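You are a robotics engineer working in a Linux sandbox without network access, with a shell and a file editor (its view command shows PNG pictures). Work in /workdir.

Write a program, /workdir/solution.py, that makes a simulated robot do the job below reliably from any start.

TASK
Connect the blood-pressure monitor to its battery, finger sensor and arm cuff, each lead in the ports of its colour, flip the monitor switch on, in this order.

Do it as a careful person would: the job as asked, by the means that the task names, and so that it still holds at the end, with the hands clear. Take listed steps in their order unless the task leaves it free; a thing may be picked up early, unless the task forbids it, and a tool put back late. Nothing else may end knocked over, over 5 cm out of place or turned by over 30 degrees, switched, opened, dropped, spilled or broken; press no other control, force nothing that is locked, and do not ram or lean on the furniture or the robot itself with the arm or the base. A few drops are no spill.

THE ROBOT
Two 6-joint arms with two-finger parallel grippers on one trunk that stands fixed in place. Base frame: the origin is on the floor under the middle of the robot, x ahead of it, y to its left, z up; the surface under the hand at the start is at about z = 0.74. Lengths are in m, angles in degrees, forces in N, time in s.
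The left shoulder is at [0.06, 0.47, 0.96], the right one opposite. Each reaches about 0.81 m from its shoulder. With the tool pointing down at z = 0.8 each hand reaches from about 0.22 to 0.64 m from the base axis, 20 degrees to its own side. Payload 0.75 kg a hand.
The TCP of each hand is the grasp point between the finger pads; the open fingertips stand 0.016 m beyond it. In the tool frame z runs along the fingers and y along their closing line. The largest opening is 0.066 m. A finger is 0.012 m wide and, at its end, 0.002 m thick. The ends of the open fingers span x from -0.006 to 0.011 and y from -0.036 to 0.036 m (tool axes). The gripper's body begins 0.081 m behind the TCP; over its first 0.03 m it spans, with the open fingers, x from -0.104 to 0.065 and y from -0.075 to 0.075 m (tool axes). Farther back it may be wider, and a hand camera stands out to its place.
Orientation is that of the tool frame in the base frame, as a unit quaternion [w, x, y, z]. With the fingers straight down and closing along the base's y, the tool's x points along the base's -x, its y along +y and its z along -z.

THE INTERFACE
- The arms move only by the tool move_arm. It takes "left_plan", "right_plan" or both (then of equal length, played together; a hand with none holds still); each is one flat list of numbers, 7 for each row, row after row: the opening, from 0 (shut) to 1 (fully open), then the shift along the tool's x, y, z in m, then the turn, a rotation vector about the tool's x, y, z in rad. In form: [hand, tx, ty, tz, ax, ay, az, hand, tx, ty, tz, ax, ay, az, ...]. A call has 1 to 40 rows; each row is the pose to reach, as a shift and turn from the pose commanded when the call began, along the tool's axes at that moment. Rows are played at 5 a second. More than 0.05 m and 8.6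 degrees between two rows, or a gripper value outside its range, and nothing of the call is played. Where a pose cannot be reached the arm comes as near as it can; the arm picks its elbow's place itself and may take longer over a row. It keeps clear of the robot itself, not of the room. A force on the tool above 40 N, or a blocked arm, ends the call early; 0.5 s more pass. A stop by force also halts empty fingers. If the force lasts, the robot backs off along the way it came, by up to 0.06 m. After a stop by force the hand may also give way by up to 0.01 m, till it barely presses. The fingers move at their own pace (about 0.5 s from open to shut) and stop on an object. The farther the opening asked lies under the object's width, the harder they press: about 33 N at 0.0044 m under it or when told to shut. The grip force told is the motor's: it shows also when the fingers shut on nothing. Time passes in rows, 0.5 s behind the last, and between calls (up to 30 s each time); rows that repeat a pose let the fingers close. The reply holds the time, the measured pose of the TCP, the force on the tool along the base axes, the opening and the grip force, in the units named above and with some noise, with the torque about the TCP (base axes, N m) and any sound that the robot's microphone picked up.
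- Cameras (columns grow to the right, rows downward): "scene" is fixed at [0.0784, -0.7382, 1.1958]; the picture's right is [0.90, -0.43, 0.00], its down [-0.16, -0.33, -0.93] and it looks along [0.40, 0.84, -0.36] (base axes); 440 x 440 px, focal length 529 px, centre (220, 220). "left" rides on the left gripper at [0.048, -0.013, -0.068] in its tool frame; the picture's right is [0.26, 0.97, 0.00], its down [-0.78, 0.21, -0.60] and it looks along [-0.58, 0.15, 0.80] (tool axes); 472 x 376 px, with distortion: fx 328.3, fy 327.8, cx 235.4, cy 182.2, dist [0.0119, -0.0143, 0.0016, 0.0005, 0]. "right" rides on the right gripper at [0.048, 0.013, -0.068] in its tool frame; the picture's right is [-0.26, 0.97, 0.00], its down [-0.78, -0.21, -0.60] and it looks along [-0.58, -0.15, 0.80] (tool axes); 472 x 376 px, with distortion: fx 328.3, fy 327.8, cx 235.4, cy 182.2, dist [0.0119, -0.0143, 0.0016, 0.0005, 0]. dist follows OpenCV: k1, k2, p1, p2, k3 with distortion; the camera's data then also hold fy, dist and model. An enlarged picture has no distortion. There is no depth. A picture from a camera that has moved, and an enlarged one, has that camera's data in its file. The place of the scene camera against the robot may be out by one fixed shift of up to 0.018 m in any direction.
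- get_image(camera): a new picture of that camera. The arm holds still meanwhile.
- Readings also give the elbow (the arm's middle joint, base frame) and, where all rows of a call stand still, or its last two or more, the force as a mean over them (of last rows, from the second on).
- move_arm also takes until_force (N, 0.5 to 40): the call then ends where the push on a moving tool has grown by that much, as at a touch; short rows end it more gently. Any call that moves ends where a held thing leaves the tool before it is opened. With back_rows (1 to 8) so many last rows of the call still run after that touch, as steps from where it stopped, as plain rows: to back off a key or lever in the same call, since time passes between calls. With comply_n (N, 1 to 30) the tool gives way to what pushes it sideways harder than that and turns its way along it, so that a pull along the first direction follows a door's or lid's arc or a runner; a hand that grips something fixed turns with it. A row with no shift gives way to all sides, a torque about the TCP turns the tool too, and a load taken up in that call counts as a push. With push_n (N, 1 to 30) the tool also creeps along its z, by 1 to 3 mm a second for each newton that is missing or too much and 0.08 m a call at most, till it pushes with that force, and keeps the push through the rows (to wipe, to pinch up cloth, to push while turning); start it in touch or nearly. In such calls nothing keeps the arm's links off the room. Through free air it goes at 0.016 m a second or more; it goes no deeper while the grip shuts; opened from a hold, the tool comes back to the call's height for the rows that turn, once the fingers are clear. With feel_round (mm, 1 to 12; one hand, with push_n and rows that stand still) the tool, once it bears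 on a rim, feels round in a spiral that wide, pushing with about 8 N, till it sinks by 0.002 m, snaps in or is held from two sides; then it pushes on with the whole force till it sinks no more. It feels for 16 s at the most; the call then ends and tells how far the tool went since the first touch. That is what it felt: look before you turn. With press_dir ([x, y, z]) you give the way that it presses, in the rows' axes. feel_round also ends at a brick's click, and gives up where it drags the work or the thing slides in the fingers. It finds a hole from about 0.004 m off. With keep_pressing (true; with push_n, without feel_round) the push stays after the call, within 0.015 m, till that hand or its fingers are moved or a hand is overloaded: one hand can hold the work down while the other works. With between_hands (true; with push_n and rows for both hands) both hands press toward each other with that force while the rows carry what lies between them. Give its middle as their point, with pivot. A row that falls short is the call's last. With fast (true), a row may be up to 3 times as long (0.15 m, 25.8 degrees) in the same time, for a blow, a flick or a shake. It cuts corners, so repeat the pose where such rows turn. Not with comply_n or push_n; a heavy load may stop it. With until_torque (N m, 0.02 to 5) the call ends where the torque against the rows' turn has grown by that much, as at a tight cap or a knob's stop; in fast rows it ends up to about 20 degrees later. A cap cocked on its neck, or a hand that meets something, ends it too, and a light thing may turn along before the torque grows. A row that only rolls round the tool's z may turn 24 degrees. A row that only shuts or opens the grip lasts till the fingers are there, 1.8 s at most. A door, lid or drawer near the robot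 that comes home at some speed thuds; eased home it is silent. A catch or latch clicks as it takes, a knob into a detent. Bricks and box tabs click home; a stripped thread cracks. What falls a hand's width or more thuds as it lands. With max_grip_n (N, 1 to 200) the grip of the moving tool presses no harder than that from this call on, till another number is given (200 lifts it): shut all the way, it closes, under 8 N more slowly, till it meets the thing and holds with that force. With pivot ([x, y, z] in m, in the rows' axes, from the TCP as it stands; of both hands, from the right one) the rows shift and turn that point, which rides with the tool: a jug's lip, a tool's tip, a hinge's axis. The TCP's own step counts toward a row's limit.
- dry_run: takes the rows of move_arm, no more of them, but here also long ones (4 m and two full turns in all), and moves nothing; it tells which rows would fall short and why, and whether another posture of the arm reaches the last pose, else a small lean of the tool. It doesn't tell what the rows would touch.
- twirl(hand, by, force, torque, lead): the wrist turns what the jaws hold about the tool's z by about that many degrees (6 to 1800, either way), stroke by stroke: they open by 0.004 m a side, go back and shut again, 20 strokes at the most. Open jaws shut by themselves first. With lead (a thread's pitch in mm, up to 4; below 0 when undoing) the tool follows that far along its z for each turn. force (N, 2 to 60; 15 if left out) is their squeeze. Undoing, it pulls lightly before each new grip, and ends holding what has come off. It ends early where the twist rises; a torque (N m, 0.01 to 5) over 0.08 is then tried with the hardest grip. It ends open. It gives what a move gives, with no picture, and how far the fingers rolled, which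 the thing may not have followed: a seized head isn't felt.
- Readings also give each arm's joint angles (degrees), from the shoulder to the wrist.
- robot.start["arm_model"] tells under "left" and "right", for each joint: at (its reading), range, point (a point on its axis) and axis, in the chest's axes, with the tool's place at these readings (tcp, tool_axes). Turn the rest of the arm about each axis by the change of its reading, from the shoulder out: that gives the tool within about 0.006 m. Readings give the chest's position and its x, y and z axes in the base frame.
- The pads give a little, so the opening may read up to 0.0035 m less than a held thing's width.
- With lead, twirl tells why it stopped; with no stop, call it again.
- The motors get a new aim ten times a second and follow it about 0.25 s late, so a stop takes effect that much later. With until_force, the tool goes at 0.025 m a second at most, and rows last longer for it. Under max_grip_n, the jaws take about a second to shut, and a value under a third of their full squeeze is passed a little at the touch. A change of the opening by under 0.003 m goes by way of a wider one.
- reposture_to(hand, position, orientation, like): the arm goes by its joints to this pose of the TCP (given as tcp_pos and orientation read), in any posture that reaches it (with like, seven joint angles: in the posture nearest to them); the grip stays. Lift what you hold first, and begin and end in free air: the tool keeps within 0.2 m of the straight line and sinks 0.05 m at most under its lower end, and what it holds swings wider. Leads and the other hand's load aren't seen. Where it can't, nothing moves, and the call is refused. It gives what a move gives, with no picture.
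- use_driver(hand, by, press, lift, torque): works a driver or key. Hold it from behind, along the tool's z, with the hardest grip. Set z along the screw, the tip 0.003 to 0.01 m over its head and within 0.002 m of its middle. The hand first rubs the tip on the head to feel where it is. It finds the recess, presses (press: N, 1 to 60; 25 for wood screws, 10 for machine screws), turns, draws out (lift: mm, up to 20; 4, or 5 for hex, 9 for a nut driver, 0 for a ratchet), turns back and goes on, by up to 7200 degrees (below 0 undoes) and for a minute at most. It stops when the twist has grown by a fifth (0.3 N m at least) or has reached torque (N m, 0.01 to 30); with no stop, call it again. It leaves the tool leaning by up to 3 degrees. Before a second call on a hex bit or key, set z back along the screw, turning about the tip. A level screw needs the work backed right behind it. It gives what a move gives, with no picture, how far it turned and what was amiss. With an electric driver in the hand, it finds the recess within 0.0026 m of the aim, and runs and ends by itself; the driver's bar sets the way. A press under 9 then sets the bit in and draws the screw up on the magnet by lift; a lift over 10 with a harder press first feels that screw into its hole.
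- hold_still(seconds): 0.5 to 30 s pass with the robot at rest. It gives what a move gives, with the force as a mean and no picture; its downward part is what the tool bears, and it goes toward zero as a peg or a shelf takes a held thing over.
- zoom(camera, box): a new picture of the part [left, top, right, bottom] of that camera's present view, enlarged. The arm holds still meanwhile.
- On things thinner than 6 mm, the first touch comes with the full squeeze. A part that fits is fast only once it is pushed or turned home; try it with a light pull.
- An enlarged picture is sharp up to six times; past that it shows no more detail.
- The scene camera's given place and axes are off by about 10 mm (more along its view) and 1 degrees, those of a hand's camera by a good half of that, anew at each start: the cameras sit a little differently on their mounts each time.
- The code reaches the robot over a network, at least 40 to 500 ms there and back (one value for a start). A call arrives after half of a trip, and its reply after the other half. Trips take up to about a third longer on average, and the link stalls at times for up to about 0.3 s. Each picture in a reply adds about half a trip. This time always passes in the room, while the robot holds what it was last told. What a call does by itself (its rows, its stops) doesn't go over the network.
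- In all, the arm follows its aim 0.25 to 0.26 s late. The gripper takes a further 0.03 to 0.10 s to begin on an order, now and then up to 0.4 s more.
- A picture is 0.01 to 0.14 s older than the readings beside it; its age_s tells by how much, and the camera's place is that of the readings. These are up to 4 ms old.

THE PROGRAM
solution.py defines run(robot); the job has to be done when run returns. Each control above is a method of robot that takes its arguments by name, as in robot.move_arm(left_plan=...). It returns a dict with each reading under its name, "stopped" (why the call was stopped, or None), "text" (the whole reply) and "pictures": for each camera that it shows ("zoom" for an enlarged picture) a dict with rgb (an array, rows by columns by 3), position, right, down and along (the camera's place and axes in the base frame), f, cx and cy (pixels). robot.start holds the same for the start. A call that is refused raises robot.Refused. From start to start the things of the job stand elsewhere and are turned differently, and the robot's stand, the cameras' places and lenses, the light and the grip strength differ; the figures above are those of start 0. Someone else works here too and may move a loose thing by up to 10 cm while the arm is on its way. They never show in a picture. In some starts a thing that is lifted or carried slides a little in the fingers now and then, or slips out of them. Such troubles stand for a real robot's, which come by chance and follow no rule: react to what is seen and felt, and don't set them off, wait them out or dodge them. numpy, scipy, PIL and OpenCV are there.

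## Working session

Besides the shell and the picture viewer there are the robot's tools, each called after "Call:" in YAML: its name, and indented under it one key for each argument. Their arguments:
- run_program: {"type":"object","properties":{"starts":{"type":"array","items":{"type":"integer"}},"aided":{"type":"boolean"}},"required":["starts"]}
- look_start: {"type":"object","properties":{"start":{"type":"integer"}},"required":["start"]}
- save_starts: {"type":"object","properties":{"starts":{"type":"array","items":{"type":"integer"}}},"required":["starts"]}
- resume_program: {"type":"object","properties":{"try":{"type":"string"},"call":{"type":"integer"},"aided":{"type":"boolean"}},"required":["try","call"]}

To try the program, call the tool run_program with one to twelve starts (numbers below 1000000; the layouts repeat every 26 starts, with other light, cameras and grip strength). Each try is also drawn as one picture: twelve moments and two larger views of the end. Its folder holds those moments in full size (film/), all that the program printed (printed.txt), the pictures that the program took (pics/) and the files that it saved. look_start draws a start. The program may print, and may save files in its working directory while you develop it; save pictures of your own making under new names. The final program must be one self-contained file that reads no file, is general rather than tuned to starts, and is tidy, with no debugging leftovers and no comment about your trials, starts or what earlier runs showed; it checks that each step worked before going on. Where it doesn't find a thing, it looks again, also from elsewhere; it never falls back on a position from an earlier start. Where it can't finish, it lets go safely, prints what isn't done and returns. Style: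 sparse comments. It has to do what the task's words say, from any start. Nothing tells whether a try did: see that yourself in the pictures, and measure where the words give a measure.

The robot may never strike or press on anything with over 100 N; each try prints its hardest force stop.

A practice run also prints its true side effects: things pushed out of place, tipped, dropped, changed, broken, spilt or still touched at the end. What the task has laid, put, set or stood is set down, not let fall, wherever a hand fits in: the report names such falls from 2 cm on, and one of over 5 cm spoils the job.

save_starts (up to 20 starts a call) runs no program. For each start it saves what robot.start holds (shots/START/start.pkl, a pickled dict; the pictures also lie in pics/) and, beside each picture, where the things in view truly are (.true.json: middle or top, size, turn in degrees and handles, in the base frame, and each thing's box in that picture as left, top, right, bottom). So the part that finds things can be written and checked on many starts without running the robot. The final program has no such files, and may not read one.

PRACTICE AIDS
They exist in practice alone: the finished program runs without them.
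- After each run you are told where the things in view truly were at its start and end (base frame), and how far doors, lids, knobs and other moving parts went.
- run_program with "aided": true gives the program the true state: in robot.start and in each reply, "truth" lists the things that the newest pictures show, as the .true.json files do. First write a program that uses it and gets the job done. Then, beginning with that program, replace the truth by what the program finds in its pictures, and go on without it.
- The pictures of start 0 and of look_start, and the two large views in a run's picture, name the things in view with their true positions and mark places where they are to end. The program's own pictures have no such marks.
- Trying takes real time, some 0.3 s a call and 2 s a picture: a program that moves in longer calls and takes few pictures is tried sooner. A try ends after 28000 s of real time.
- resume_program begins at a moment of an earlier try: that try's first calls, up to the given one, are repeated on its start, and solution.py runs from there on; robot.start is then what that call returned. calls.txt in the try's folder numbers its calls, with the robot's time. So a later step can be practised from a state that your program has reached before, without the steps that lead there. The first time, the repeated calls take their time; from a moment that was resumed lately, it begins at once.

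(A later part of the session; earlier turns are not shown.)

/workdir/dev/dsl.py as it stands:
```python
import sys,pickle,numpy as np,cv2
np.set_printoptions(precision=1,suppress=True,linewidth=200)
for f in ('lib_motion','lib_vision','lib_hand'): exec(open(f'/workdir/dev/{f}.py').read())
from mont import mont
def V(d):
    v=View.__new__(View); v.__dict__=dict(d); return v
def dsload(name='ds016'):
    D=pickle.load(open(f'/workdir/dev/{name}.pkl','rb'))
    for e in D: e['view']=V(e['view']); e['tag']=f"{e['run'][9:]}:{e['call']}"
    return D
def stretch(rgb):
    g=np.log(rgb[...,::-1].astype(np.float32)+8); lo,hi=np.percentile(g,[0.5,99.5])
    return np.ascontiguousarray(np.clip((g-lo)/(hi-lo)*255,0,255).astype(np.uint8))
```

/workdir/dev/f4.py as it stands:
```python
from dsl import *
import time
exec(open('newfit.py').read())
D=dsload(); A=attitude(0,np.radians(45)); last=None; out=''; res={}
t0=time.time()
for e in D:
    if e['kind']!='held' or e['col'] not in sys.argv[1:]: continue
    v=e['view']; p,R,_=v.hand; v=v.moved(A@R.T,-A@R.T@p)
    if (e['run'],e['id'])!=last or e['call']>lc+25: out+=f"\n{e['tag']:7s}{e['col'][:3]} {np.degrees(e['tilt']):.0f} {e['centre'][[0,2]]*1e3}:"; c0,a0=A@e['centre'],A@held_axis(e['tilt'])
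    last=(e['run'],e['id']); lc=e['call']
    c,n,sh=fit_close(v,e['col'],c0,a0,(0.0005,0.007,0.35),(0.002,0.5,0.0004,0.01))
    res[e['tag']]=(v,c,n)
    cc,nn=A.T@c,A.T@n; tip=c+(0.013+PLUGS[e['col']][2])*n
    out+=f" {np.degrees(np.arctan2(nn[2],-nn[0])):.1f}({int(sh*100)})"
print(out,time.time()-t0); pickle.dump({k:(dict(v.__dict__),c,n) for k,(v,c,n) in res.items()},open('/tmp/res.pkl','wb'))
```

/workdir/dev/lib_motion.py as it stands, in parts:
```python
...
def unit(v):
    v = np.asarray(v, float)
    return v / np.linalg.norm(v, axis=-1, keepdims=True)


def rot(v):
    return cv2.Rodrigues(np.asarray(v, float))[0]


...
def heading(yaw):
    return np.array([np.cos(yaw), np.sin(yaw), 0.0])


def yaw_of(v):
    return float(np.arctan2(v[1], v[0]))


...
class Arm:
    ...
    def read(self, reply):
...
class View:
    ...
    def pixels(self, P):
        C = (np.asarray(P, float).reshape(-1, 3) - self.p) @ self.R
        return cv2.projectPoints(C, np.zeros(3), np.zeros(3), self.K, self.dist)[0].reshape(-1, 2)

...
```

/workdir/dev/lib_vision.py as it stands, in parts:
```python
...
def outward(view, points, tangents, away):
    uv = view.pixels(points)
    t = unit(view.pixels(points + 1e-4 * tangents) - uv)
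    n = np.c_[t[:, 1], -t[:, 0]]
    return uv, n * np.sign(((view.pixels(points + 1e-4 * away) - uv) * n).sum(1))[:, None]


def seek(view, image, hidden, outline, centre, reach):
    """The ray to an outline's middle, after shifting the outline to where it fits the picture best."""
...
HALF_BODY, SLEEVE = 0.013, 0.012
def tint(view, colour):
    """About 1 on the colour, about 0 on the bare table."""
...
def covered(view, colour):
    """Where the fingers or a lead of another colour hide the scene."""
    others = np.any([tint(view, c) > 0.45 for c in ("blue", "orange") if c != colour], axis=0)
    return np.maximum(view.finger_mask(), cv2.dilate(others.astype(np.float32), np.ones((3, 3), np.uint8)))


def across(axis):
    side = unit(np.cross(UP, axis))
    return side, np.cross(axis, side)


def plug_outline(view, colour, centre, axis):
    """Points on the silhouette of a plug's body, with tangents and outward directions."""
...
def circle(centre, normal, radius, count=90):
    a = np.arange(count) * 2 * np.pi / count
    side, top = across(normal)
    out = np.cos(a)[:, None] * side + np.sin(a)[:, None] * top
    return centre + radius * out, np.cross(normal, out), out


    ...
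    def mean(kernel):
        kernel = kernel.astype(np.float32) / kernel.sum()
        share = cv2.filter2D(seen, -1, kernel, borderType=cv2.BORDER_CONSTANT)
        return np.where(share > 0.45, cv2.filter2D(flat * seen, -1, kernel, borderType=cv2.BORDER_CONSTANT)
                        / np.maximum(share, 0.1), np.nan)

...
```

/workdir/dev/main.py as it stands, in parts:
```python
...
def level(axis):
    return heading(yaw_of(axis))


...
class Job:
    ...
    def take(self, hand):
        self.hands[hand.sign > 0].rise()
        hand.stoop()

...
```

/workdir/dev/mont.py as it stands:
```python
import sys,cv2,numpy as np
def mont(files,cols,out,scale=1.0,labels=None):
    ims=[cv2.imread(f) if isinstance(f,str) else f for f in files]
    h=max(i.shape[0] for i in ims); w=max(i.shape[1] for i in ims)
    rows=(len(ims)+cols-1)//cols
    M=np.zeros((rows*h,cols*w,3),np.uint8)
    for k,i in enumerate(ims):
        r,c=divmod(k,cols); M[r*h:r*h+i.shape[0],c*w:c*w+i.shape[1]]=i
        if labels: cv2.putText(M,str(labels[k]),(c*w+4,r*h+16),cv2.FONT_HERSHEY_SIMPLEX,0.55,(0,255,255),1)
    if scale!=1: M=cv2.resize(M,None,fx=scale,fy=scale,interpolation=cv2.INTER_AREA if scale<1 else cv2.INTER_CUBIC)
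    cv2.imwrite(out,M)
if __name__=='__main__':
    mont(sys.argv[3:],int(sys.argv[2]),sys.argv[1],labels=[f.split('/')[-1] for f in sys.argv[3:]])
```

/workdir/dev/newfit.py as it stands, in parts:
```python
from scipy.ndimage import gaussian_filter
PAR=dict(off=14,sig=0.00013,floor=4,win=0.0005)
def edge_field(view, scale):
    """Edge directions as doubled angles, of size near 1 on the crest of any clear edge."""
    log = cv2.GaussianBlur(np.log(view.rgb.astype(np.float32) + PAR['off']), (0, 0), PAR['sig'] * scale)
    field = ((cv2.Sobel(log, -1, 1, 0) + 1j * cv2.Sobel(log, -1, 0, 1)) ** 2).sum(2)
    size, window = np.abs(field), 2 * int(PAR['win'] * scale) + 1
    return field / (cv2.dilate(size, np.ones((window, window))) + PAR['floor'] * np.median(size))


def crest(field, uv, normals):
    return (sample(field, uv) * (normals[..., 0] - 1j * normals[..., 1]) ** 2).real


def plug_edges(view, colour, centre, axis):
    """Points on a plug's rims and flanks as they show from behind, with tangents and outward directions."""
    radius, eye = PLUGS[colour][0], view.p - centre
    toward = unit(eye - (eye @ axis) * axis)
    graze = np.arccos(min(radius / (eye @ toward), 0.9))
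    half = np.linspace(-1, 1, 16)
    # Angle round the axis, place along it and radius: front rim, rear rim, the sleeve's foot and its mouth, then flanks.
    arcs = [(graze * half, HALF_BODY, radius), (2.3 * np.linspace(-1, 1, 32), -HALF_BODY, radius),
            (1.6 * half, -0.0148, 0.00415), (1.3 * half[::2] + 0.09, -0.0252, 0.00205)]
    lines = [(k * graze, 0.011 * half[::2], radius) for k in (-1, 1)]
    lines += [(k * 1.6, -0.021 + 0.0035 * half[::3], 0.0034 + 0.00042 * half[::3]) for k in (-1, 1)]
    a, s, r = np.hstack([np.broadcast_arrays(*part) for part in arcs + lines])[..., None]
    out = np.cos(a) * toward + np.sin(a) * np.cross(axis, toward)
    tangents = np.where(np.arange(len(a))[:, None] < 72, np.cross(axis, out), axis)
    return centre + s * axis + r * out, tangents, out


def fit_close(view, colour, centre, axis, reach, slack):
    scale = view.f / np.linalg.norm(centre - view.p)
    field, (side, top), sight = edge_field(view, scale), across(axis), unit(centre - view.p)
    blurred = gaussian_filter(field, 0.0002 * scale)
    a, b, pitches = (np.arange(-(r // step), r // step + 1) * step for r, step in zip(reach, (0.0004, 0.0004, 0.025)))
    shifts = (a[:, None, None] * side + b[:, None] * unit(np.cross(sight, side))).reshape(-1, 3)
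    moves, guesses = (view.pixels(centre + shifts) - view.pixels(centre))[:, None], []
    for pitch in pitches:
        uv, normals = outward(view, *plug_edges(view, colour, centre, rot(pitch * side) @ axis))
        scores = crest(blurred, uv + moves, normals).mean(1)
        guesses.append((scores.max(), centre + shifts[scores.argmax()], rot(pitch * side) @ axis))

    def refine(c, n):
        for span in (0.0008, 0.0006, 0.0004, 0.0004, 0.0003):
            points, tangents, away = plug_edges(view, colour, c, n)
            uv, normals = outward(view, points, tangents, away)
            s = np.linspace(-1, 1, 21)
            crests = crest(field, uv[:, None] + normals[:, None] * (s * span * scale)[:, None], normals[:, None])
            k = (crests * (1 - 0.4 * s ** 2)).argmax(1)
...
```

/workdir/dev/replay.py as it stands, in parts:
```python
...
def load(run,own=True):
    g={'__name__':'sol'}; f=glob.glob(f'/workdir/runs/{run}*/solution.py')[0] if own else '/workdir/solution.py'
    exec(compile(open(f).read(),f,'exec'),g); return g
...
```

View /workdir/dev/m.png

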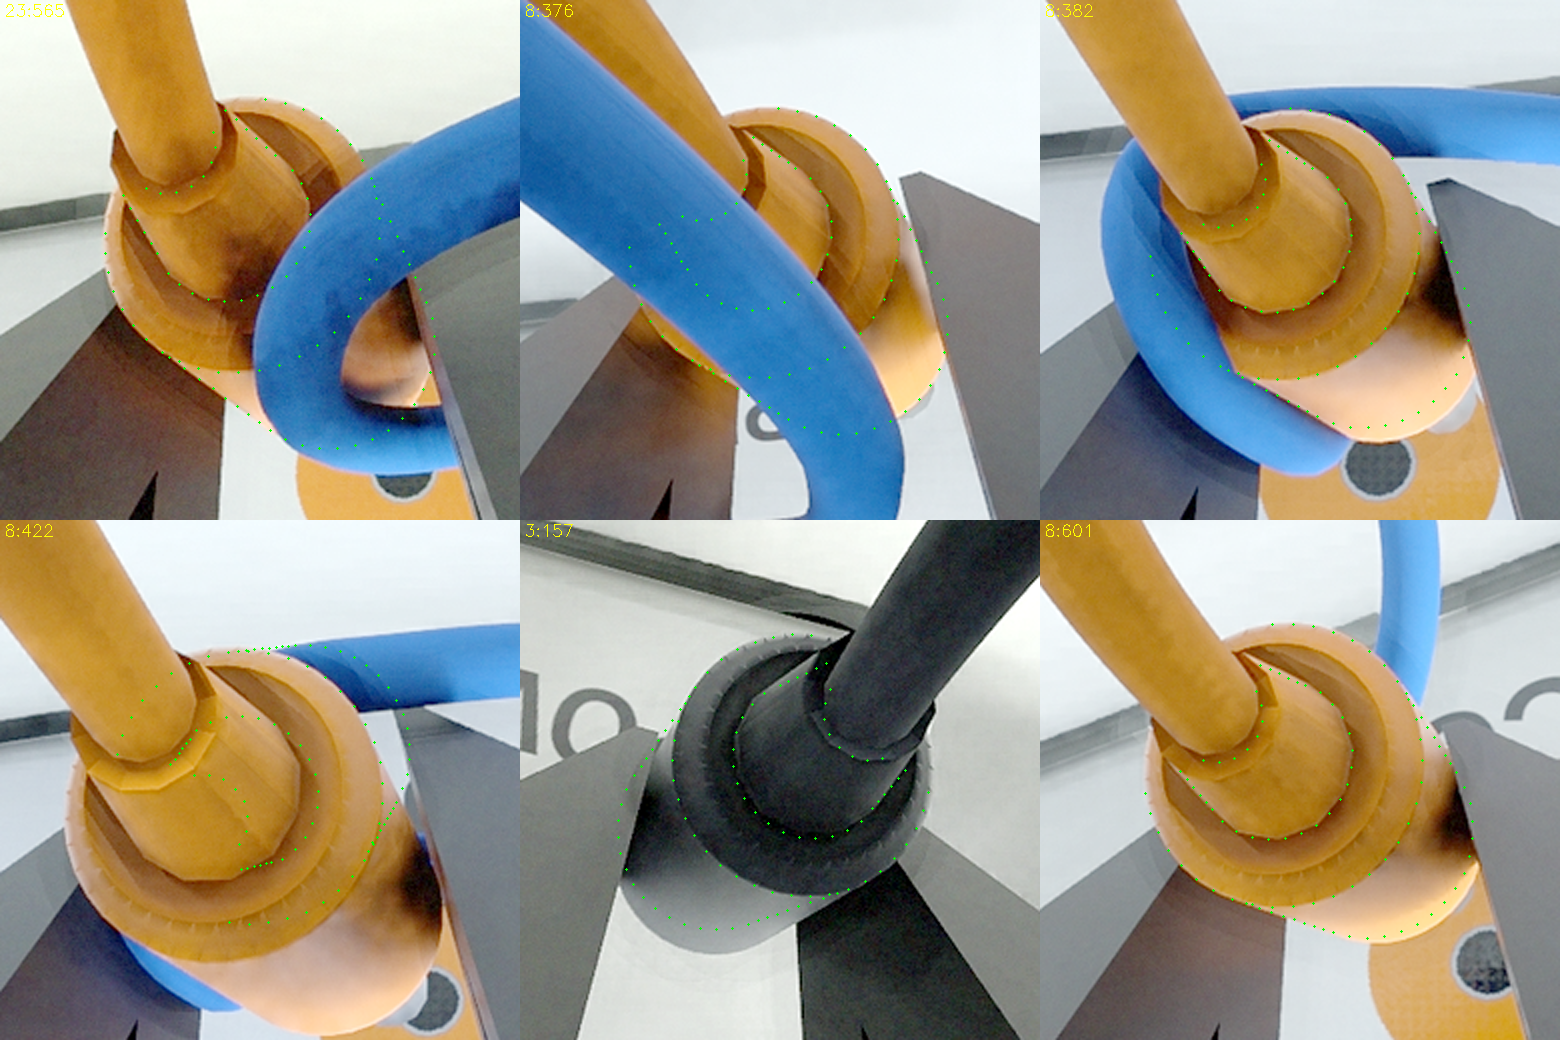

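```bash
cd /workdir/dev; python3 - <<'E'
s=open('newfit.py').read()
s=s.replace("""arcs = [(graze * half, HALF_BODY, radius), (2.3 * np.linspace(-1, 1, 32), -HALF_BODY, radius),
            (1.6 * half, -0.0148, 0.00415), (1.3 * half[::2] + 0.09, -0.0252, 0.00205)]""",
"""arcs = [(graze * np.linspace(-1, 1, 24), HALF_BODY, radius), (2.3 * np.linspace(-1, 1, 32), -HALF_BODY, radius),
            (1.6 * half, -0.0148, 0.00415), (1.5 * half[::2] + 0.1, -0.025, 0.0029), (1.3 * half[::2] + 0.09, -0.0252, 0.00205)]""")
s=s.replace("< 72,","< 88,")
s=s.replace("""    for pitch in pitches:
        uv, normals = outward(view, *plug_edges(view, colour, centre, rot(pitch * side) @ axis))""","""    for pitch, farther in itertools.product(pitches, (-0.004, 0, 0.004)):
        uv, normals = outward(view, *plug_edges(view, colour, centre + farther * sight, rot(pitch * side) @ axis))""")
s=s.replace("centre + shifts[scores.argmax()],","centre + farther * sight + shifts[scores.argmax()],").replace("[:8]","[:12]")
open('newfit.py','w').write(s)
E
sed -i 's/(0.002,0.5,0.0004,0.01)/(0.004,0.5,0.0004,0.01)/' f4.py; python3 f4.py black blue orange | awk '/^(0:278|11:|23:561|3:|8:|20:116)/'
cat > f6.py <<'E'
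from dsl import *
import time
exec(open('newfit.py').read())
D=dsload(); out=''; res={}; t0=time.time()
for e in D:
    if e['kind']!='lying': continue
    v=e['view']; first=e['reach']==0.004
    if first: out+=f"\n{e['tag']:7s}{e['col'][:3]} t{e['truth']['tilt']}:"; c,n=e['centre'],e['axis']; n=level(n) if 0 else heading(yaw_of(n))
    c0=c
    c,n,sh=fit_close(v,e['col'],c,n,(e['reach'],e['reach'],0.11 if first else 0.055),(0.01 if first else 0.004,0.06,0.02,0.15))
    res[e['tag']]=(v,c,n)
    out+=f" | {(c-c0)*1e3} {np.degrees(np.arcsin(n[2])):.1f} ({int(sh*100)})"+(f" o{np.degrees(np.arcsin(e['old'][1][2])):.0f}" )
print(out,time.time()-t0); pickle.dump({k:(dict(v.__dict__),c,n) for k,(v,c,n) in res.items()},open('/tmp/res.pkl','wb'))
E
python3 f6.py
```

```text
0:278  blu 44 [ 5.4 11.7]: 43.8(53) 38.6(47) 38.4(46) 36.3(46) 35.6(48) 35.7(47) 35.6(47) 38.4(46) 38.1(45) 38.1(49) 38.2(46) 38.2(47) 38.2(45) 40.1(43) 39.6(49) 39.5(48) 39.6(48) 39.6(50) 39.5(50)
11:31  bla 45 [6.  9.9]: 44.9(46) 44.7(42) 44.5(39) 44.4(40) 44.5(41) 44.3(46) 44.4(47) 44.4(41) 44.4(40) 44.3(40) 44.2(39) 44.3(44) 44.2(44)
11:150 bla 17 [ 7.4 17.5]: 11.2(17)
20:116 bla 45 [ 5. 11.]: 43.6(46) 43.2(42) 43.1(45) 43.2(47) 43.2(48) 43.2(48) 43.2(50)
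23:561 ora 45 [ 4.3 11. ]: 44.0(33) 44.5(31) 44.3(30) 43.5(30) 44.3(31) 44.1(32) 44.1(31)
3:40   bla 45 [24.4 -8. ]: 54.4(17)
3:69   bla 46 [ 5.9 11.4]: 44.7(45) 44.4(44) 44.3(42) 44.3(46) 44.4(47) 44.4(48) 44.5(49)
3:157  bla 58 [10.4 13.9]: 46.2(33)
3:244  bla 45 [ 6.7 10.6]: 44.7(41) 44.6(43) 44.5(41) 44.5(41) 44.6(41) 44.7(43) 44.6(42)
3:376  blu 46 [ 6.  10.9]: 46.6(45) 46.4(41) 46.6(43) 46.4(45) 46.2(43) 46.3(41) 46.4(43)
3:442  blu 46 [ 6.4 12.5]: 46.4(47) 46.2(45) 46.2(42) 46.0(46) 46.0(45) 46.0(43) 46.1(46)
3:539  ora 45 [ 5.2 10.4]: 46.0(50) 46.0(50) 46.0(50) 45.8(46) 46.0(46) 46.0(46) 46.0(48)
3:609  ora 43 [ 4.9 10. ]: 45.1(52) 44.9(49) 45.0(48) 44.8(47) 44.6(46) 44.8(48) 44.7(47)
8:34   bla 45 [ 5.5 10.7]: 44.3(45) 44.2(46) 44.1(48) 44.1(48) 43.9(47) 44.1(50) 44.1(52)
8:101  bla 45 [ 5.7 10.9]: 47.0(48) 46.5(49) 46.4(46) 46.3(46) 46.4(50) 46.4(52) 46.4(48)
8:188  blu 45 [ 6.3 12.1]: 44.5(49) 44.9(48) 44.6(45) 44.6(46) 44.6(44) 44.5(44) 44.5(45)
8:252  blu 45 [ 5.5 12.2]: 44.7(46)
8:285  blu 45 [ 4.8 13.3]: 42.8(44) 42.4(45) 42.5(47) 42.3(48) 42.3(46) 42.3(45) 42.3(47) 42.1(46) 42.2(44) 42.0(46) 42.0(48) 42.0(47) 42.0(47)
8:376  ora 45 [ 4.9 12.1]: 45.4(24) 44.4(44) 44.2(43) 44.1(42) 44.2(43) 44.1(42) 44.0(41) 40.1(23) 63.5(28) 43.3(32) 40.7(24) 41.0(24) 40.6(24) 33.6(30) 64.4(28) 43.8(23) 40.2(24) 40.4(23) 39.7(24)
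8:516  ora 45 [ 6.  11.5]: 50.5(56) 50.4(48) 50.3(51) 50.3(48) 50.3(47) 50.3(51) 50.0(50) 45.4(51) 45.5(46) 45.4(46) 45.6(46) 45.6(46) 45.5(47)
8:599  ora 48 [ 6.4 11.8]: 48.9(50) 48.8(50) 48.8(49) 48.8(47) 48.7(48) 48.7(48)
8:670  ora 45 [ 4.4 12.8]: 45.0(52) 44.9(48) 44.9(48) 44.9(48) 44.9(46) 44.9(45) 44.9(45) 51.39752221107483

0:24   ora t90: | [-6.7  2.1  3.3] -0.7 (66) o-0 | [0.3 0.6 0.6] -0.7 (62) o0 | [-0.2  0.3 -0. ] -0.3 (61) o1
0:47   ora t90: | [-6.5  1.1  3. ] 0.1 (67) o1 | [-0.9  0.8 -0.7] 0.0 (66) o1 | [-0.1  0.6 -0.1] 0.3 (62) o1
0:78   bla t90: | [-1.7 -1.   1.2] 0.5 (65) o1 | [-2.1 -0.1 -1. ] 0.3 (65) o1 | [-0.5  0.2 -0.1] 0.3 (64) o1
0:141  bla t90: | [-1.9 -0.9  1.1] 0.1 (68) o0 | [-2.4  0.4 -0.8] -0.2 (65) o0 | [-0.4  0.6 -0.3] -0.1 (63) o0
0:203  blu t90: | [-7.8  1.1  3.8] 0.2 (73) o1 | [-0.7  2.  -0.8] 0.1 (63) o1 | [-0.   0.7  0.1] 0.4 (68) o1
0:270  blu t90: | [-4.   5.5  3.8] -0.7 (68) o-0 | [1.2 1.3 0.8] -0.6 (68) o-0 | [0.6 0.7 0.7] -0.4 (68) o0
0:410  blu t90: | [-3.5  5.8  3.8] -0.7 (70) o-0 | [1.6 1.5 0.6] -0.6 (70) o-0 | [1.1 0.3 0.4] -0.4 (70) o0
0:501  blu t90: | [-3.7  6.4  4. ] -0.7 (70) o-0 | [1.3 0.8 0.7] -0.6 (68) o-0 | [1.2 0.7 0.3] -0.4 (69) o0 | [-0.1  0.2  0.3] -0.4 (69) o0
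0:574  ora t90: | [-8.4 -1.8  2.9] 0.2 (67) o1 | [-1.1  0.5 -0.9] 0.3 (64) o1 | [-0.4 -2.6 -0. ] 0.2 (61) o1
0:640  ora t90: | [-4.2  1.2  2. ] 0.1 (47) o0 | [-0.5  0.9 -0.7] -0.2 (54) o1 | [-0.3  0.2 -0. ] 0.2 (61) o1
0:662  ora t90: | [-5.9  5.6  3.8] -0.8 (67) o-0 | [0.5 0.6 0. ] -0.8 (62) o-0 | [ 0.3  0.2 -0. ] -0.7 (62) o-0
0:685  ora t90: | [-5.1  3.7  2.9] -0.6 (52) o-0 | [0.4 0.7 0. ] -0.7 (64) o0 | [0.  0.  0.1] -0.4 (60) o0
0:708  ora t90: | [-5.9  6.   4.3] -0.7 (67) o0 | [ 0.1  1.3 -0.3] -0.9 (64) o-0 | [0.3 0.2 0.1] -0.7 (62) o-0
0:731  ora t90: | [-5.4  5.3  3.4] -0.8 (67) o-0 | [0.3 0.9 0.2] -0.8 (64) o0 | [0.6 0.  0.1] -0.7 (62) o-0
0:754  ora t90: | [-6.   2.7  2.8] -0.0 (66) o0 | [-0.2  0.9 -0.5] -0.1 (64) o1 | [ 0.   0.5 -0. ] 0.1 (62) o1
0:776  ora t90: | [-5.9  6.3  3.9] -0.8 (67) o0 | [0.5 1.  0.1] -1.0 (65) o-0 | [0.2 0.  0.1] -0.9 (62) o-0
0:798  ora t90: | [-5.5  3.8  3. ] -0.4 (67) o0 | [0.3 0.8 0.2] -0.4 (66) o0 | [-0.2  0.3 -0.1] -0.3 (63) o0
11:23  bla t90: | [-5.9 -0.1  2.9] -1.8 (67) o-1 | [ 1.8 -3.2  2.3] -1.4 (65) o-1 | [-0.2 -0.3  0.2] -1.3 (54) o-1
11:115 bla t90: | [ 7.9  0.4 -3. ] -4.8 (33) o-0 | [ 6.6 -2.8 -0.8] -4.7 (32) o-0 | [ 7.3 -0.4 -2.6] -1.0 (46) o4
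11:135 bla t90: | [18.8  0.2 -7.5] -1.2 (65) o-0 | [ 1.3 -3.3  1. ] -0.8 (60) o-0 | [ 0.3 -0.1  0.7] -0.7 (53) o11 | [ 0.6  0.6 -0.4] -0.6 (58) o27 | [-0.2  0.1  0.2] -0.6 (54) o26
11:168 bla t90: | [ 7.4  2.4 -1.4] -3.4 (23) o-1 | [-3.1 -1.8 -4.4] -4.5 (19) o11 | [-8.5 -4.  -5.7] -3.6 (10) o23 | [-0.7 -0.2 -5.5] -6.6 (12) o24 | [-1.  -1.6  0.4] -7.5 (13) o26
11:197 bla t90: | [ 4.8  2.9 -0.3] -2.8 (24) o-0 | [-2.4 -0.9 -5.9] -3.5 (20) o-0 | [-1.1 -0.6  1.3] -6.7 (21) o-14 | [ 1.1 -0.4  0.1] -7.9 (23) o-13
20:22  bla t90: | [-3.  -0.9  1.7] -0.4 (67) o-0 | [-0.4  0.6 -0.2] -0.3 (67) o0 | [ 0.2 -0.8 -0.1] -0.2 (68) o-0
20:80  bla t90: | [-2.9 -0.7  1.5] -0.3 (66) o-0 | [ 0.3  0.6 -0.2] -0.1 (64) o0 | [-0.3 -0.3 -0.3] -0.1 (66) o0
20:107 bla t90: | [-3.  -0.7  1.6] -0.3 (67) o0 | [ 0.   0.  -0.3] -0.1 (67) o0 | [-0.1 -0.3 -0. ] -0.1 (66) o0
20:165 ora t90: | [-8.6 -3.5  4.5] -2.1 (66) o-2 | [-0.1  3.4  2.5] -1.9 (69) o-1 | [0.1 0.4 0.8] -1.9 (64) o-1
20:189 ora t90: | [-9.1 -3.1  4.6] -2.2 (66) o-2 | [-0.5  5.2  3.4] -1.7 (68) o-1 | [-0.4  0.2  0.1] -1.4 (62) o-1
20:222 blu t90: | [-9.8  2.1  5.5] -2.4 (73) o-2 | [1.5 4.  3.1] -2.1 (71) o-2 | [-0.2  1.   1. ] -1.9 (67) o-1
20:282 blu t90: | [-5.7 12.7  7.1] -3.3 (69) o-3 | [6.8 1.2 5.7] -4.4 (41) o-2 | [0.7 1.2 0.6] -2.9 (65) o-2
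20:348 ora t90: | [-6.1 -5.4  3.4] -0.7 (68) o0 | [ 0.1  0.  -0.2] -0.6 (69) o0 | [ 0.2 -0.3  0.2] -0.5 (67) o0
20:435 ora t90: | [-10.2  -7.9   6.3] -1.3 (50) o-0 | [12.5 -3.3  4.4] 2.1 (14) o0 | [ 2.8 -6.3 -0.5] -1.6 (14) o31
20:454 ora t90: | [-7.3 -2.7  2.7] -1.9 (66) o-1 | [ 3.5 10.9  7.6] -5.4 (23) o1 | [-1.5 -4.6 -6.4] -7.4 (15) o1 | [-5.9  3.4  4.5] -10.1 (17) o5 | [ 0.8  6.3 -7.6] -11.9 (18) o5
20:481 ora t90: | [-6.  -1.1  2. ] -2.6 (69) o-2 | [2.3 4.3 3.9] -2.0 (67) o-1 | [-0.1  2.6  0.6] -2.2 (66) o-2 | [-0.4  0.3 -0.6] -2.2 (64) o-2
23:23  bla t90: | [-2.   0.3  0.9] 0.7 (66) o1 | [-1.1  1.5 -1.2] 0.5 (63) o1 | [-0.7 -0.2 -0.2] 0.9 (58) o1
23:83  bla t90: | [-2.5  0.5  0.4] 0.3 (67) o0 | [-0.9  1.6 -0.5] 0.2 (62) o1 | [-0.3 -0.4 -0.4] 0.3 (61) o1 | [0.  0.4 0.4] 0.2 (60) o0
23:142 ora t90: | [-3.6  0.5  5.4] 1.5 (63) o-38 | [-1.8  0.8 -2.2] 1.3 (52) o-51
23:153 ora t90: | [0.6 0.7 3.4] 3.0 (41) o-51
23:162 ora t90: | [-2.3  0.8  4.2] 0.7 (42) o-40
23:171 ora t90: | [-7.1  1.4  1.3] 1.7 (65) o-3 | [-2.1  1.2 -2.7] 1.4 (59) o3 | [-1.4 -0.3  0.1] 2.1 (59) o2
23:205 blu t90: | [-6.2 -3.3  3.5] 0.1 (70) o0 | [-1.1 -1.  -2.3] 0.0 (67) o1 | [-0.7 -0.1  0.4] 0.0 (69) o1 | [-0.   0.   0.2] 0.0 (69) o1
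23:274 blu t90: | [-4.1  4.3  2.3] 1.8 (69) o2 | [-1.8  1.7 -2.1] 1.5 (65) o2 | [-0.8 -0.2 -0.2] 1.8 (63) o2
23:362 blu t90: | [-5.1  6.3  2.9] 1.7 (68) o2 | [-1.5  1.5 -2.1] 1.4 (66) o2 | [-1.1 -0.2 -0. ] 1.8 (66) o3 | [ 0.   0.1 -0.1] 1.9 (63) o2 | [-0.1  0.2  0.1] 1.8 (66) o3
23:470 ora t90: | [-5.4 -3.9  1.4] 1.8 (65) o2 | [-2.5  0.4 -2.3] 1.7 (64) o2 | [-1.  -0.9 -0. ] 1.8 (65) o2 | [0.2 0.  0. ] 1.8 (64) o2
23:552 ora t90: | [-3.9  1.5  1.4] 1.8 (63) o2 | [-2.2  1.2 -2.2] 1.6 (66) o3 | [-0.5 -0.  -0.2] 2.0 (58) o3
3:25   bla t90: | [-0.7  0.7  2.8] 0.4 (64) o1 | [3.1 2.9 1. ] 0.6 (63) o1 | [-2.5  0.9 -1.2] 0.5 (53) o1 | [ 0.1 -0.5 -0. ] 0.4 (54) o1 | [0.2 0.2 0.2] 0.6 (54) o1
3:58   bla t90: | [-1.1  0.8  1.8] 0.4 (66) o0 | [2.9 3.7 0.9] 0.6 (60) o1 | [-2.1  0.7 -0.6] 0.5 (55) o1 | [-0.4 -0.   0. ] 0.4 (56) o1
3:120  bla t90: | [-0.8  1.3  0.6] -0.3 (65) o0 | [1.3 5.5 0.1] -0.5 (58) o18 | [-5.2 -0.2 -5.7] 0.4 (32) o1 | [-1.1  2.4  1.5] 0.1 (48) o8
3:142  bla t90: | [-1.   1.1  1. ] -0.5 (63) o-0 | [2.2 2.5 1. ] -0.6 (59) o-0 | [-1.   1.5  0.2] -0.5 (53) o-11 | [-0.2 -2.1 -0.4] -0.6 (55) o-12 | [0.1 1.7 0. ] -0.6 (51) o-13
3:177  bla t90: | [-0.9  1.9 -0.5] -0.5 (64) o-0 | [0.7 4.9 0.5] -0.4 (59) o51 | [-3.1 -2.9 -3.8] -0.7 (56) o32 | [-0.9 -1.9  1. ] 0.9 (61) o32 | [ 0.7  1.3 -0.9] -0.3 (62) o33
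3:207  bla t90: | [-0.4  1.   0.6] -0.5 (66) o-0 | [1.5 4.2 0.7] -0.4 (58) o-0 | [-0.5  1.  -0. ] -0.6 (54) o-1 | [-1.  -2.5 -0.6] -0.6 (59) o10 | [0.  0.1 0.1] -0.6 (55) o12
3:235  bla t90: | [-0.8  1.5  1.6] -0.3 (63) o-0 | [2.  2.8 1. ] -0.3 (59) o0 | [-0.8  1.4 -0.1] -0.3 (55) o-0
3:296  ora t90: | [-7.7 -0.7  4.3] -0.9 (70) o-0 | [ 1.3 -4.   1. ] -0.7 (64) o0 | [-0.2 -1.8  0.1] -0.3 (60) o1
3:322  ora t90: | [-7.6 -1.4  3.9] -0.9 (68) o-0 | [ 1.6 -4.2  1.1] -0.5 (65) o0 | [-0.8 -1.5  0.4] -0.3 (59) o1 | [ 0.1 -0.2 -0.3] -0.3 (62) o1
3:362  blu t90: | [-7.1  4.6  5.2] -2.0 (67) o-2 | [-2.1 -4.   1.4] -2.1 (67) o-1 | [-1.5 -1.2  0.6] -2.2 (68) o-1 | [ 0.  -0.2 -0.8] -2.2 (66) o-2 | [-0.2  0.2  0.8] -2.2 (65) o-1
3:430  blu t90: | [-5.3  8.4  5.6] -2.3 (70) o-2 | [-3.1 -3.5  1.9] -2.5 (70) o-2 | [-1.2 -0.8  0.6] -2.4 (66) o-2 | [-0.   0.3 -0.4] -2.5 (66) o-2
3:494  ora t90: | [-7.6 -0.   3.6] 1.7 (69) o2 | [ 0.3  3.2 -0.5] 1.9 (67) o3 | [-2.  -0.4 -0.4] 2.0 (61) o3 | [-0.8 -0.6 -0.3] 1.9 (62) o3
3:527  ora t90: | [-5.6 -1.4  2.2] 2.1 (67) o3 | [-2.3  4.6 -2.2] 2.0 (66) o3 | [-3.  -0.5 -0.9] 1.9 (63) o2 | [-0.4 -0.6 -0. ] 1.9 (64) o2
3:597  ora t85: | [-5.2 -4.3  3.6] -5.9 (69) o-5 | [ 3.  -2.9  0.9] -5.6 (70) o-5 | [7.4 2.1 2.6] -6.1 (43) o-2 | [ 0.3 -0.   1.4] -3.3 (66) o-2
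8:25   bla t90: | [-3.8  0.1  2.2] -2.8 (71) o-3 | [0.2 5.9 2. ] -3.2 (68) o-3 | [0.7 0.9 1.6] -2.6 (59) o-3
8:92   bla t90: | [-4.7 -0.5  2.3] -1.9 (71) o-2 | [-0.3  5.2  1.3] -2.1 (68) o-1 | [-0.2  1.4  0.6] -2.0 (62) o-2
8:151  ora t90: | [-11.3  -5.3   4.8] -0.7 (66) o-0 | [-2.4  4.1  0.5] -0.8 (67) o0 | [-1.   1.2 -0.4] -0.8 (66) o0
8:179  blu t90: | [-6.8  2.5  3.7] -2.1 (68) o-2 | [0.5 1.4 1.6] -2.0 (70) o-1 | [ 0.4 -0.4  0.6] -1.9 (65) o-1
8:243  blu t90: | [-6.1  5.2  4.1] -2.3 (67) o-2 | [1.4 1.3 2. ] -2.3 (66) o-2 | [ 0.3 -0.8  0.9] -2.1 (57) o-1
8:270  blu t90: | [-6.1  5.2  3.9] -2.4 (69) o-2 | [1.4 1.1 1.9] -2.3 (68) o-2 | [ 0.5 -0.6  0.5] -2.1 (60) o-1 | [-0.  -0.1 -0.1] -2.0 (58) o-1 | [0.1 0.1 0.1] -2.0 (59) o-1
8:367  ora t90: | [-7.1  0.8  3.3] -2.3 (68) o-1 | [2.9 0.3 3. ] -1.8 (68) o-1 | [ 0.  -0.3  0.3] -1.7 (56) o-1
8:489  ora t90: | [-7.9 -5.1  3.6] -1.1 (68) o-0 | [0.  2.3 2.1] -0.7 (65) o-0 | [ 2.3 -3.6  5.7] -4.0 (14) o-16
8:507  ora t90: | [-9.3 -4.2  4.1] -1.4 (66) o-1 | [0.5 2.1 2.1] -1.1 (68) o-1 | [-1.2  0.4 -0.1] -1.2 (59) o-0
8:655  ora t90: | [-5.1  5.5  3.3] -2.5 (67) o-2 | [1.9 1.2 2.3] -2.4 (68) o-2 | [ 0.1 -0.4  0.3] -2.3 (62) o-2 | [-0.1  0.  -0. ] -2.3 (62) o-1 | [ 0.   0.2 -0.1] -2.3 (63) o-1 84.69614434242249
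```

```bash
cd /workdir/dev; python3 - <<'E'
s=open('newfit.py').read()
i=s.index('def fit_close')
s=s[:i]+'''def snap_plug(view, field, colour, centre, axis, guess, slack):
    """Draw a guess onto the nearest edges, held near the expected middle and axis; also gives how well it fits."""
    (c, n), (side, top), sight = guess, across(axis), unit(centre - view.p)
    scale, s = view.f / np.linalg.norm(centre - view.p), np.linspace(-1, 1, 21)
    known = block_diag([side, np.cross(sight, side), sight], np.eye(2)) / slack[:, None]
    for span in (0.0008, 0.0006, 0.0004, 0.0004, 0.0003):
        points, tangents, away = plug_edges(view, colour, c, n)
        uv, normals = outward(view, points, tangents, away)
        crests = crest(field, uv[:, None] + normals[:, None] * (s * span * scale)[:, None], normals[:, None])
        k = (crests * (1 - 0.4 * s ** 2)).argmax(1)
        weight = np.clip(crests[np.arange(len(k)), k], 0, 1) ** 0.5 * (np.abs(s[k]) < 1)
        moves = [*np.eye(3), np.cross(points - c, side), np.cross(top, points - c)]
        J = np.array([((view.pixels(points + 1e-4 * m) - uv) * normals).sum(1) for m in moves]).T / 1e-4 / scale
        x, back = np.zeros(5), known @ np.r_[centre - c, (axis - n) @ top, (axis - n) @ side]
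        for _ in range(5):
            w = weight / np.hypot(0.00012, J @ x - s[k] * span)
            x = np.linalg.lstsq(np.vstack([J * w[:, None], known]), np.r_[s[k] * span * w, back], rcond=None)[0]
        c, n = c + x[:3], rot(x[4] * top - x[3] * side) @ n
    return c, n, crest(field, *outward(view, *plug_edges(view, colour, c, n))).mean()


def fit_close(view, colour, centre, axis, reach):
    """Find a plug in an enlarged picture, within a reach sideways, upward, in distance, in pitch and in yaw."""
    distance = np.linalg.norm(centre - view.p)
    field, (side, top), sight = edge_field(view, view.f / distance), across(axis), unit(centre - view.p)
    blurred, steps = gaussian_filter(field, 0.0002 * view.f / distance), (0.0004, 0.0004, 0.04 * distance, 0.025, 0.05)
    a, b, *others = (np.arange(-(r // step), r // step + 1) * step for r, step in zip(reach, steps))
    shifts = (a[:, None, None] * side + b[:, None] * unit(np.cross(sight, side))).reshape(-1, 3)
    moves, guesses = (view.pixels(centre + shifts) - view.pixels(centre))[:, None], []
    for farther, pitch, yaw in itertools.product(*others):
        c, n = centre + farther * sight, rot(yaw * top - pitch * side) @ axis
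        uv, normals = outward(view, *plug_edges(view, colour, c, n))
        scores = crest(blurred, uv + moves, normals).mean(1)
        guesses.append((scores.max(), c + shifts[scores.argmax()] * (1 + farther / distance), n))
    guesses.sort(key=lambda g: -g[0])
    return max((snap_plug(view, field, colour, centre, axis, g[1:], np.array(reach)) for g in guesses[:12]), key=lambda f: f[2])


def refind_plug(view, colour, centre, axis, reach, depth, turn):
    ray = seek(view, tint(view, colour), covered(view, colour), plug_outline(view, colour, centre, axis), centre, reach)
    return fit_close(view, colour, view.p + ray * np.linalg.norm(centre - view.p), axis, (0.003, 0.003, depth, turn, 0.11))
'''
s=s.replace('from scipy.ndimage import gaussian_filter\n','from scipy.ndimage import gaussian_filter\nfrom scipy.linalg import block_diag\n')
open('newfit.py','w').write(s)
s=open('f6.py').read()
s=s.replace("c,n,sh=fit_close(v,e['col'],c,n,(e['reach'],e['reach'],0.11 if first else 0.055),(0.01 if first else 0.004,0.06,0.02,0.15))","c,n,sh=refind_plug(v,e['col'],c,n,0.005 if first else 0.016,0.025 if first else 0.009,0.08 if first else 0.03)")
s=s.replace("""out+=f" | {(c-c0)*1e3} {np.degrees(np.arcsin(n[2])):.1f} ({int(sh*100)})"+(f" o{np.degrees(np.arcsin(e['old'][1][2])):.0f}" )""","""out+=(f" z{c[2]*1e3:.0f}" if first else f" d{np.linalg.norm(c-c0)*1e3:.0f}")+f" {np.degrees(np.arcsin(n[2])):.1f}({int(sh*100)})" """)
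open('f6.py','w').write(s)
E
sed -i 's/(0.0005,0.007,0.35),(0.004,0.5,0.0004,0.01)/(0.0005,0.007,0.008,0.35,0.01)/' f4.py; (python3 f4.py black blue orange > /tmp/f4.txt &) ; python3 f6.py | awk '/\([0-4]?[0-9]\)/ || /^(11|23|20)/'; sleep 1; cat /tmp/f4.txt | awk '/^(0:278|11:|23:561|3:1|8:376|20:116)/ || /\([0-3]?[0-9]\)/'
```

```text
0:640  ora t90: z750 0.1(47) d1 -0.3(54) d0 0.2(61)
11:23  bla t90: z743 -1.8(67) d4 -1.4(65) d0 -1.3(54)
11:115 bla t90: z745 -1.3(67) d4 -1.0(63) d6 -3.2(21)
11:135 bla t90: z745 -1.2(65) d4 -0.8(60) d6 -3.8(23) d5 -5.3(42) d0 -5.3(38)
11:168 bla t90: z745 -1.1(61) d8 -4.2(27) d13 -0.1(66) d15 -1.7(23) d22 -2.6(13)
11:197 bla t90: z744 -1.0(61) d5 -1.0(58) d7 -3.8(23) d6 -5.8(27)
20:22  bla t90: z748 -0.4(67) d1 -0.3(67) d1 -0.2(68)
20:80  bla t90: z748 -0.3(66) d1 -0.1(64) d1 -0.1(66)
20:107 bla t90: z748 -0.3(67) d0 -0.2(67) d0 -0.1(66)
20:165 ora t90: z741 -2.2(66) d4 -1.9(69) d1 -1.9(64)
20:189 ora t90: z741 -2.2(66) d6 -1.7(68) d0 -1.4(62)
20:222 blu t90: z740 -2.4(73) d5 -2.1(71) d1 -2.0(67)
20:282 blu t90: z735 -3.3(69) d9 -3.0(68) d2 -2.9(65)
20:348 ora t90: z748 -0.7(68) d0 -0.6(69) d0 -0.5(67)
20:435 ora t90: z744 -1.3(50) d22 2.9(21) d15 3.3(12)
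20:454 ora t90: z741 -1.9(66) d18 -1.5(32) d20 -0.7(9) d13 0.7(57) d21 -1.8(17)
20:481 ora t90: z739 -2.6(69) d6 -2.0(67) d3 -2.2(66) d1 -2.2(64)
23:23  bla t90: z751 0.7(66) d2 0.5(63) d1 0.8(59)
23:83  bla t90: z749 0.3(67) d2 0.1(62) d1 0.3(61) d1 0.2(60)
23:142 ora t90: z753 1.6(66) d3 1.3(52)
23:153 ora t90: z753 1.7(65)
23:162 ora t90: z753 1.6(64)
23:171 ora t90: z753 1.7(65) d4 1.4(59) d1 2.1(59)
23:205 blu t90: z749 0.1(70) d3 0.0(67) d1 0.0(69) d0 0.0(69)
23:274 blu t90: z753 1.8(69) d3 1.5(65) d1 1.8(63)
23:362 blu t90: z752 1.7(68) d3 1.4(66) d1 1.8(66) d0 1.9(63) d0 1.8(66)
23:470 ora t90: z755 1.8(65) d3 1.7(64) d1 1.8(65) d0 1.8(64)
23:552 ora t90: z753 1.9(63) d3 1.6(66) d1 2.1(58)
3:25   bla t90: z747 0.4(64) d4 0.6(63) d3 0.5(53) d0 0.5(54) d10 -1.8(20)
3:58   bla t90: z746 0.4(66) d5 0.5(60) d14 1.6(16) d15 0.4(55)
3:120  bla t90: z745 -0.3(65) d15 0.8(18) d17 1.0(22) d14 -0.1(16)
3:142  bla t90: z744 -0.5(63) d3 -0.6(59) d7 -3.8(21) d8 -0.6(55) d8 -3.9(20)
3:177  bla t90: z744 -0.5(64) d13 -2.3(18) d10 0.3(59) d2 1.0(60) d2 -0.3(62)
3:207  bla t90: z744 -0.5(66) d14 -1.3(18) d12 -0.6(53) d3 -0.6(59) d12 -0.9(25)
0:278  blu 44 [ 5.4 11.7]: 43.8(53) 38.6(47) 38.4(46) 36.3(46) 35.6(48) 35.7(47) 35.6(47) 38.5(46) 38.1(45) 38.1(49) 38.2(46) 38.1(47) 38.2(45) 40.0(43) 39.6(49) 39.4(48) 39.6(49) 39.6(51) 39.5(50)
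11:31  bla 45 [6.  9.9]: 44.9(46) 44.6(42) 44.6(39) 44.4(40) 44.5(41) 44.3(46) 44.4(47) 44.4(41) 44.4(40) 44.3(40) 44.1(40) 44.2(45) 44.2(44)
11:150 bla 17 [ 7.4 17.5]: 10.6(18)
20:116 bla 45 [ 5. 11.]: 43.6(46) 43.2(42) 43.1(45) 43.2(47) 43.2(48) 43.2(48) 43.2(49)
23:94  bla 45 [ 4.5 10.8]: 45.6(41) 45.3(42) 45.3(44) 44.9(39) 45.3(44) 45.3(46) 45.3(45)
23:283 blu 44 [ 5.6 11.8]: 45.1(49) 45.0(46) 44.8(45) 44.8(46) 44.7(44) 44.8(42) 44.7(46) 44.4(39)
23:561 ora 45 [ 4.3 11. ]: 44.0(33) 44.5(32) 44.2(30) 43.6(30) 44.3(31) 44.1(32) 44.2(31)
3:40   bla 45 [24.4 -8. ]: 54.4(17)
3:157  bla 58 [10.4 13.9]: 46.1(36)
8:376  ora 45 [ 4.9 12.1]: 45.4(24) 44.3(44) 44.2(43) 44.2(42) 44.1(43) 44.1(42) 44.1(41) 45.1(23) 40.7(29) 43.0(28) 43.5(35) 43.5(34) 40.6(27) 33.7(30) 64.4(28) 44.5(26) 42.8(23) 40.4(23) 43.8(26)
```

```bash
cd /workdir/dev; python3 - <<'E'
s=open('newfit.py').read()
i=s.index('def fit_close')
s=s[:i]+'''def fit_close(view, colour, centre, axis, reach):
    """Find a plug in an enlarged picture, within a reach sideways, upward, in distance, in pitch and in yaw."""
    distance = np.linalg.norm(centre - view.p)
    field, (side, top), sight = edge_field(view, view.f / distance), across(axis), unit(centre - view.p)
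    blurred = np.pad(gaussian_filter(field, 0.0002 * view.f / distance), 300).astype(np.complex64)
    steps = (0.0004, 0.0004, 0.04 * distance, 0.025, 0.05)
    a, b, *others = (np.arange(-(r // step), r // step + 1) * step for r, step in zip(reach, steps))
    shifts = (a[:, None, None] * side + b[:, None] * unit(np.cross(sight, side))).reshape(-1, 3)

    def cells(uv):
        return np.round(uv).astype(int) @ [1, blurred.shape[1]]

    moves, guesses = cells(view.pixels(centre + shifts) - view.pixels(centre))[:, None], []
    for farther, pitch, yaw in itertools.product(*others):
        c, n = centre + farther * sight, rot(yaw * top - pitch * side) @ axis
        uv, normals = outward(view, *plug_edges(view, colour, c, n))
        scores = (blurred.take(cells(uv + 300) + moves, mode="clip") * (normals @ [1, -1j]) ** 2).real.sum(1)
        guesses.append((scores.max(), c + shifts[scores.argmax()] * (1 + farther / distance), n))
    guesses.sort(key=lambda g: -g[0])
    return max((snap_plug(view, field, colour, centre, axis, g[1:], np.array(reach)) for g in guesses[:12]), key=lambda f: f[2])
'''
open('newfit.py','w').write(s)
s=open('f6.py').read()
s=s.replace("c,n,sh=refind_plug(v,e['col'],c,n,0.005 if first else 0.016,0.025 if first else 0.009,0.08 if first else 0.03)","c,n,sh=fit_close(v,e['col'],c,n,(0.006,0.006,0.025,0.08,0.11) if first else (0.016,0.016,0.009,0.03,0.06))")
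open('f6.py','w').write(s)
E
(python3 f4.py black blue orange > /tmp/f4.txt &) ; python3 f6.py | awk '/\([0-4]?[0-9]\)/ || /^(11|8:655)/'; sleep 1; cat /tmp/f4.txt | awk '/^(8:670)/ || /\([0-3]?[0-9]\)/'
```

```text
0:640  ora t90: z750 0.1(47) d1 -0.2(54) d0 0.2(61)
11:23  bla t90: z743 -1.8(67) d4 -1.4(65) d0 -1.3(54)
11:115 bla t90: z745 -1.3(67) d4 -1.1(63) d1 -0.9(52)
11:135 bla t90: z745 -1.2(65) d4 -0.8(60) d1 -0.7(53) d1 -0.6(58) d0 -0.6(54)
11:168 bla t90: z745 -1.1(61) d6 -0.2(60) d4 -0.0(69) d1 1.0(66) d0 1.0(67)
11:197 bla t90: z744 -1.0(61) d5 -1.0(58) d1 -0.9(53) d1 -0.9(53)
20:435 ora t90: z744 -1.3(50) d17 2.3(14) d20 -1.3(11)
20:454 ora t90: z741 -1.9(66) d15 -3.8(22) d12 -4.3(14) d20 -4.6(21) d17 -6.7(15)
3:120  bla t90: z745 -0.3(65) d6 -0.5(58) d8 -2.8(21) d4 0.1(48)
8:489  ora t90: z745 -1.1(68) d3 -0.7(65) d12 -0.1(33)
8:655  ora t90: z741 -2.5(67) d3 -2.3(68) d1 -2.3(62) d0 -2.3(62) d0 -2.3(63) 70.78667664527893
11:31  bla 45 [6.  9.9]: 44.9(46) 44.6(42) 44.6(39) 44.4(40) 44.5(41) 44.3(46) 44.4(47) 44.4(41) 44.4(40) 44.3(40) 44.1(40) 44.2(45) 44.2(46)
11:150 bla 17 [ 7.4 17.5]: 10.6(18)
23:94  bla 45 [ 4.5 10.8]: 45.6(41) 45.3(42) 45.3(44) 44.9(39) 45.3(44) 45.3(46) 45.3(45)
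23:283 blu 44 [ 5.6 11.8]: 45.1(49) 45.0(46) 44.8(45) 44.8(46) 44.7(44) 44.8(42) 44.7(46) 44.4(39)
23:561 ora 45 [ 4.3 11. ]: 44.0(33) 44.5(32) 44.2(30) 43.6(30) 44.1(31) 44.1(32) 44.2(31)
3:40   bla 45 [24.4 -8. ]: 61.1(16)
3:157  bla 58 [10.4 13.9]: 46.1(36)
8:376  ora 45 [ 4.9 12.1]: 45.4(24) 44.3(44) 44.2(43) 44.2(42) 44.1(43) 44.1(42) 44.1(41) 45.1(23) 40.7(29) 43.0(29) 43.1(31) 40.7(28) 40.6(27) 33.7(30) 64.4(28) 44.5(26) 42.8(23) 43.4(23) 43.8(26)
8:670  ora 45 [ 4.4 12.8]: 44.9(52) 44.9(48) 44.9(48) 44.9(48) 44.9(46) 44.9(45) 44.9(45) 45.79600739479065
```

```bash
cd /workdir/dev; cat > f7.py <<'E'
from dsl import *
exec(open('newfit.py').read())
res=pickle.load(open('/tmp/res.pkl','rb')); D=dsload()
ims=[];T=[]
for a in sys.argv[1:]:
    t,k=(a.split('+')+['0'])[:2]; i=[e['tag'] for e in D].index(t)+int(k); e=D[i]; T.append(e['tag'])
    v=e['view']; im=stretch(v.rgb)
    if e['tag'] in res:
        d,c,n=res[e['tag']]
        for q in V(d).pixels(plug_edges(V(d),e['col'],c,n)[0]): cv2.circle(im,tuple(np.round(q).astype(int)),1,(0,255,0),-1)
    ims.append(im)
mont(ims,4,'m.png',0.85,labels=T)
E
python3 f6.py >/dev/null; python3 f7.py 20:435 20:435+1 20:454 20:454+1 3:120+2 8:489+2 0:640 23:142+1
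```

```text
(no output)
```

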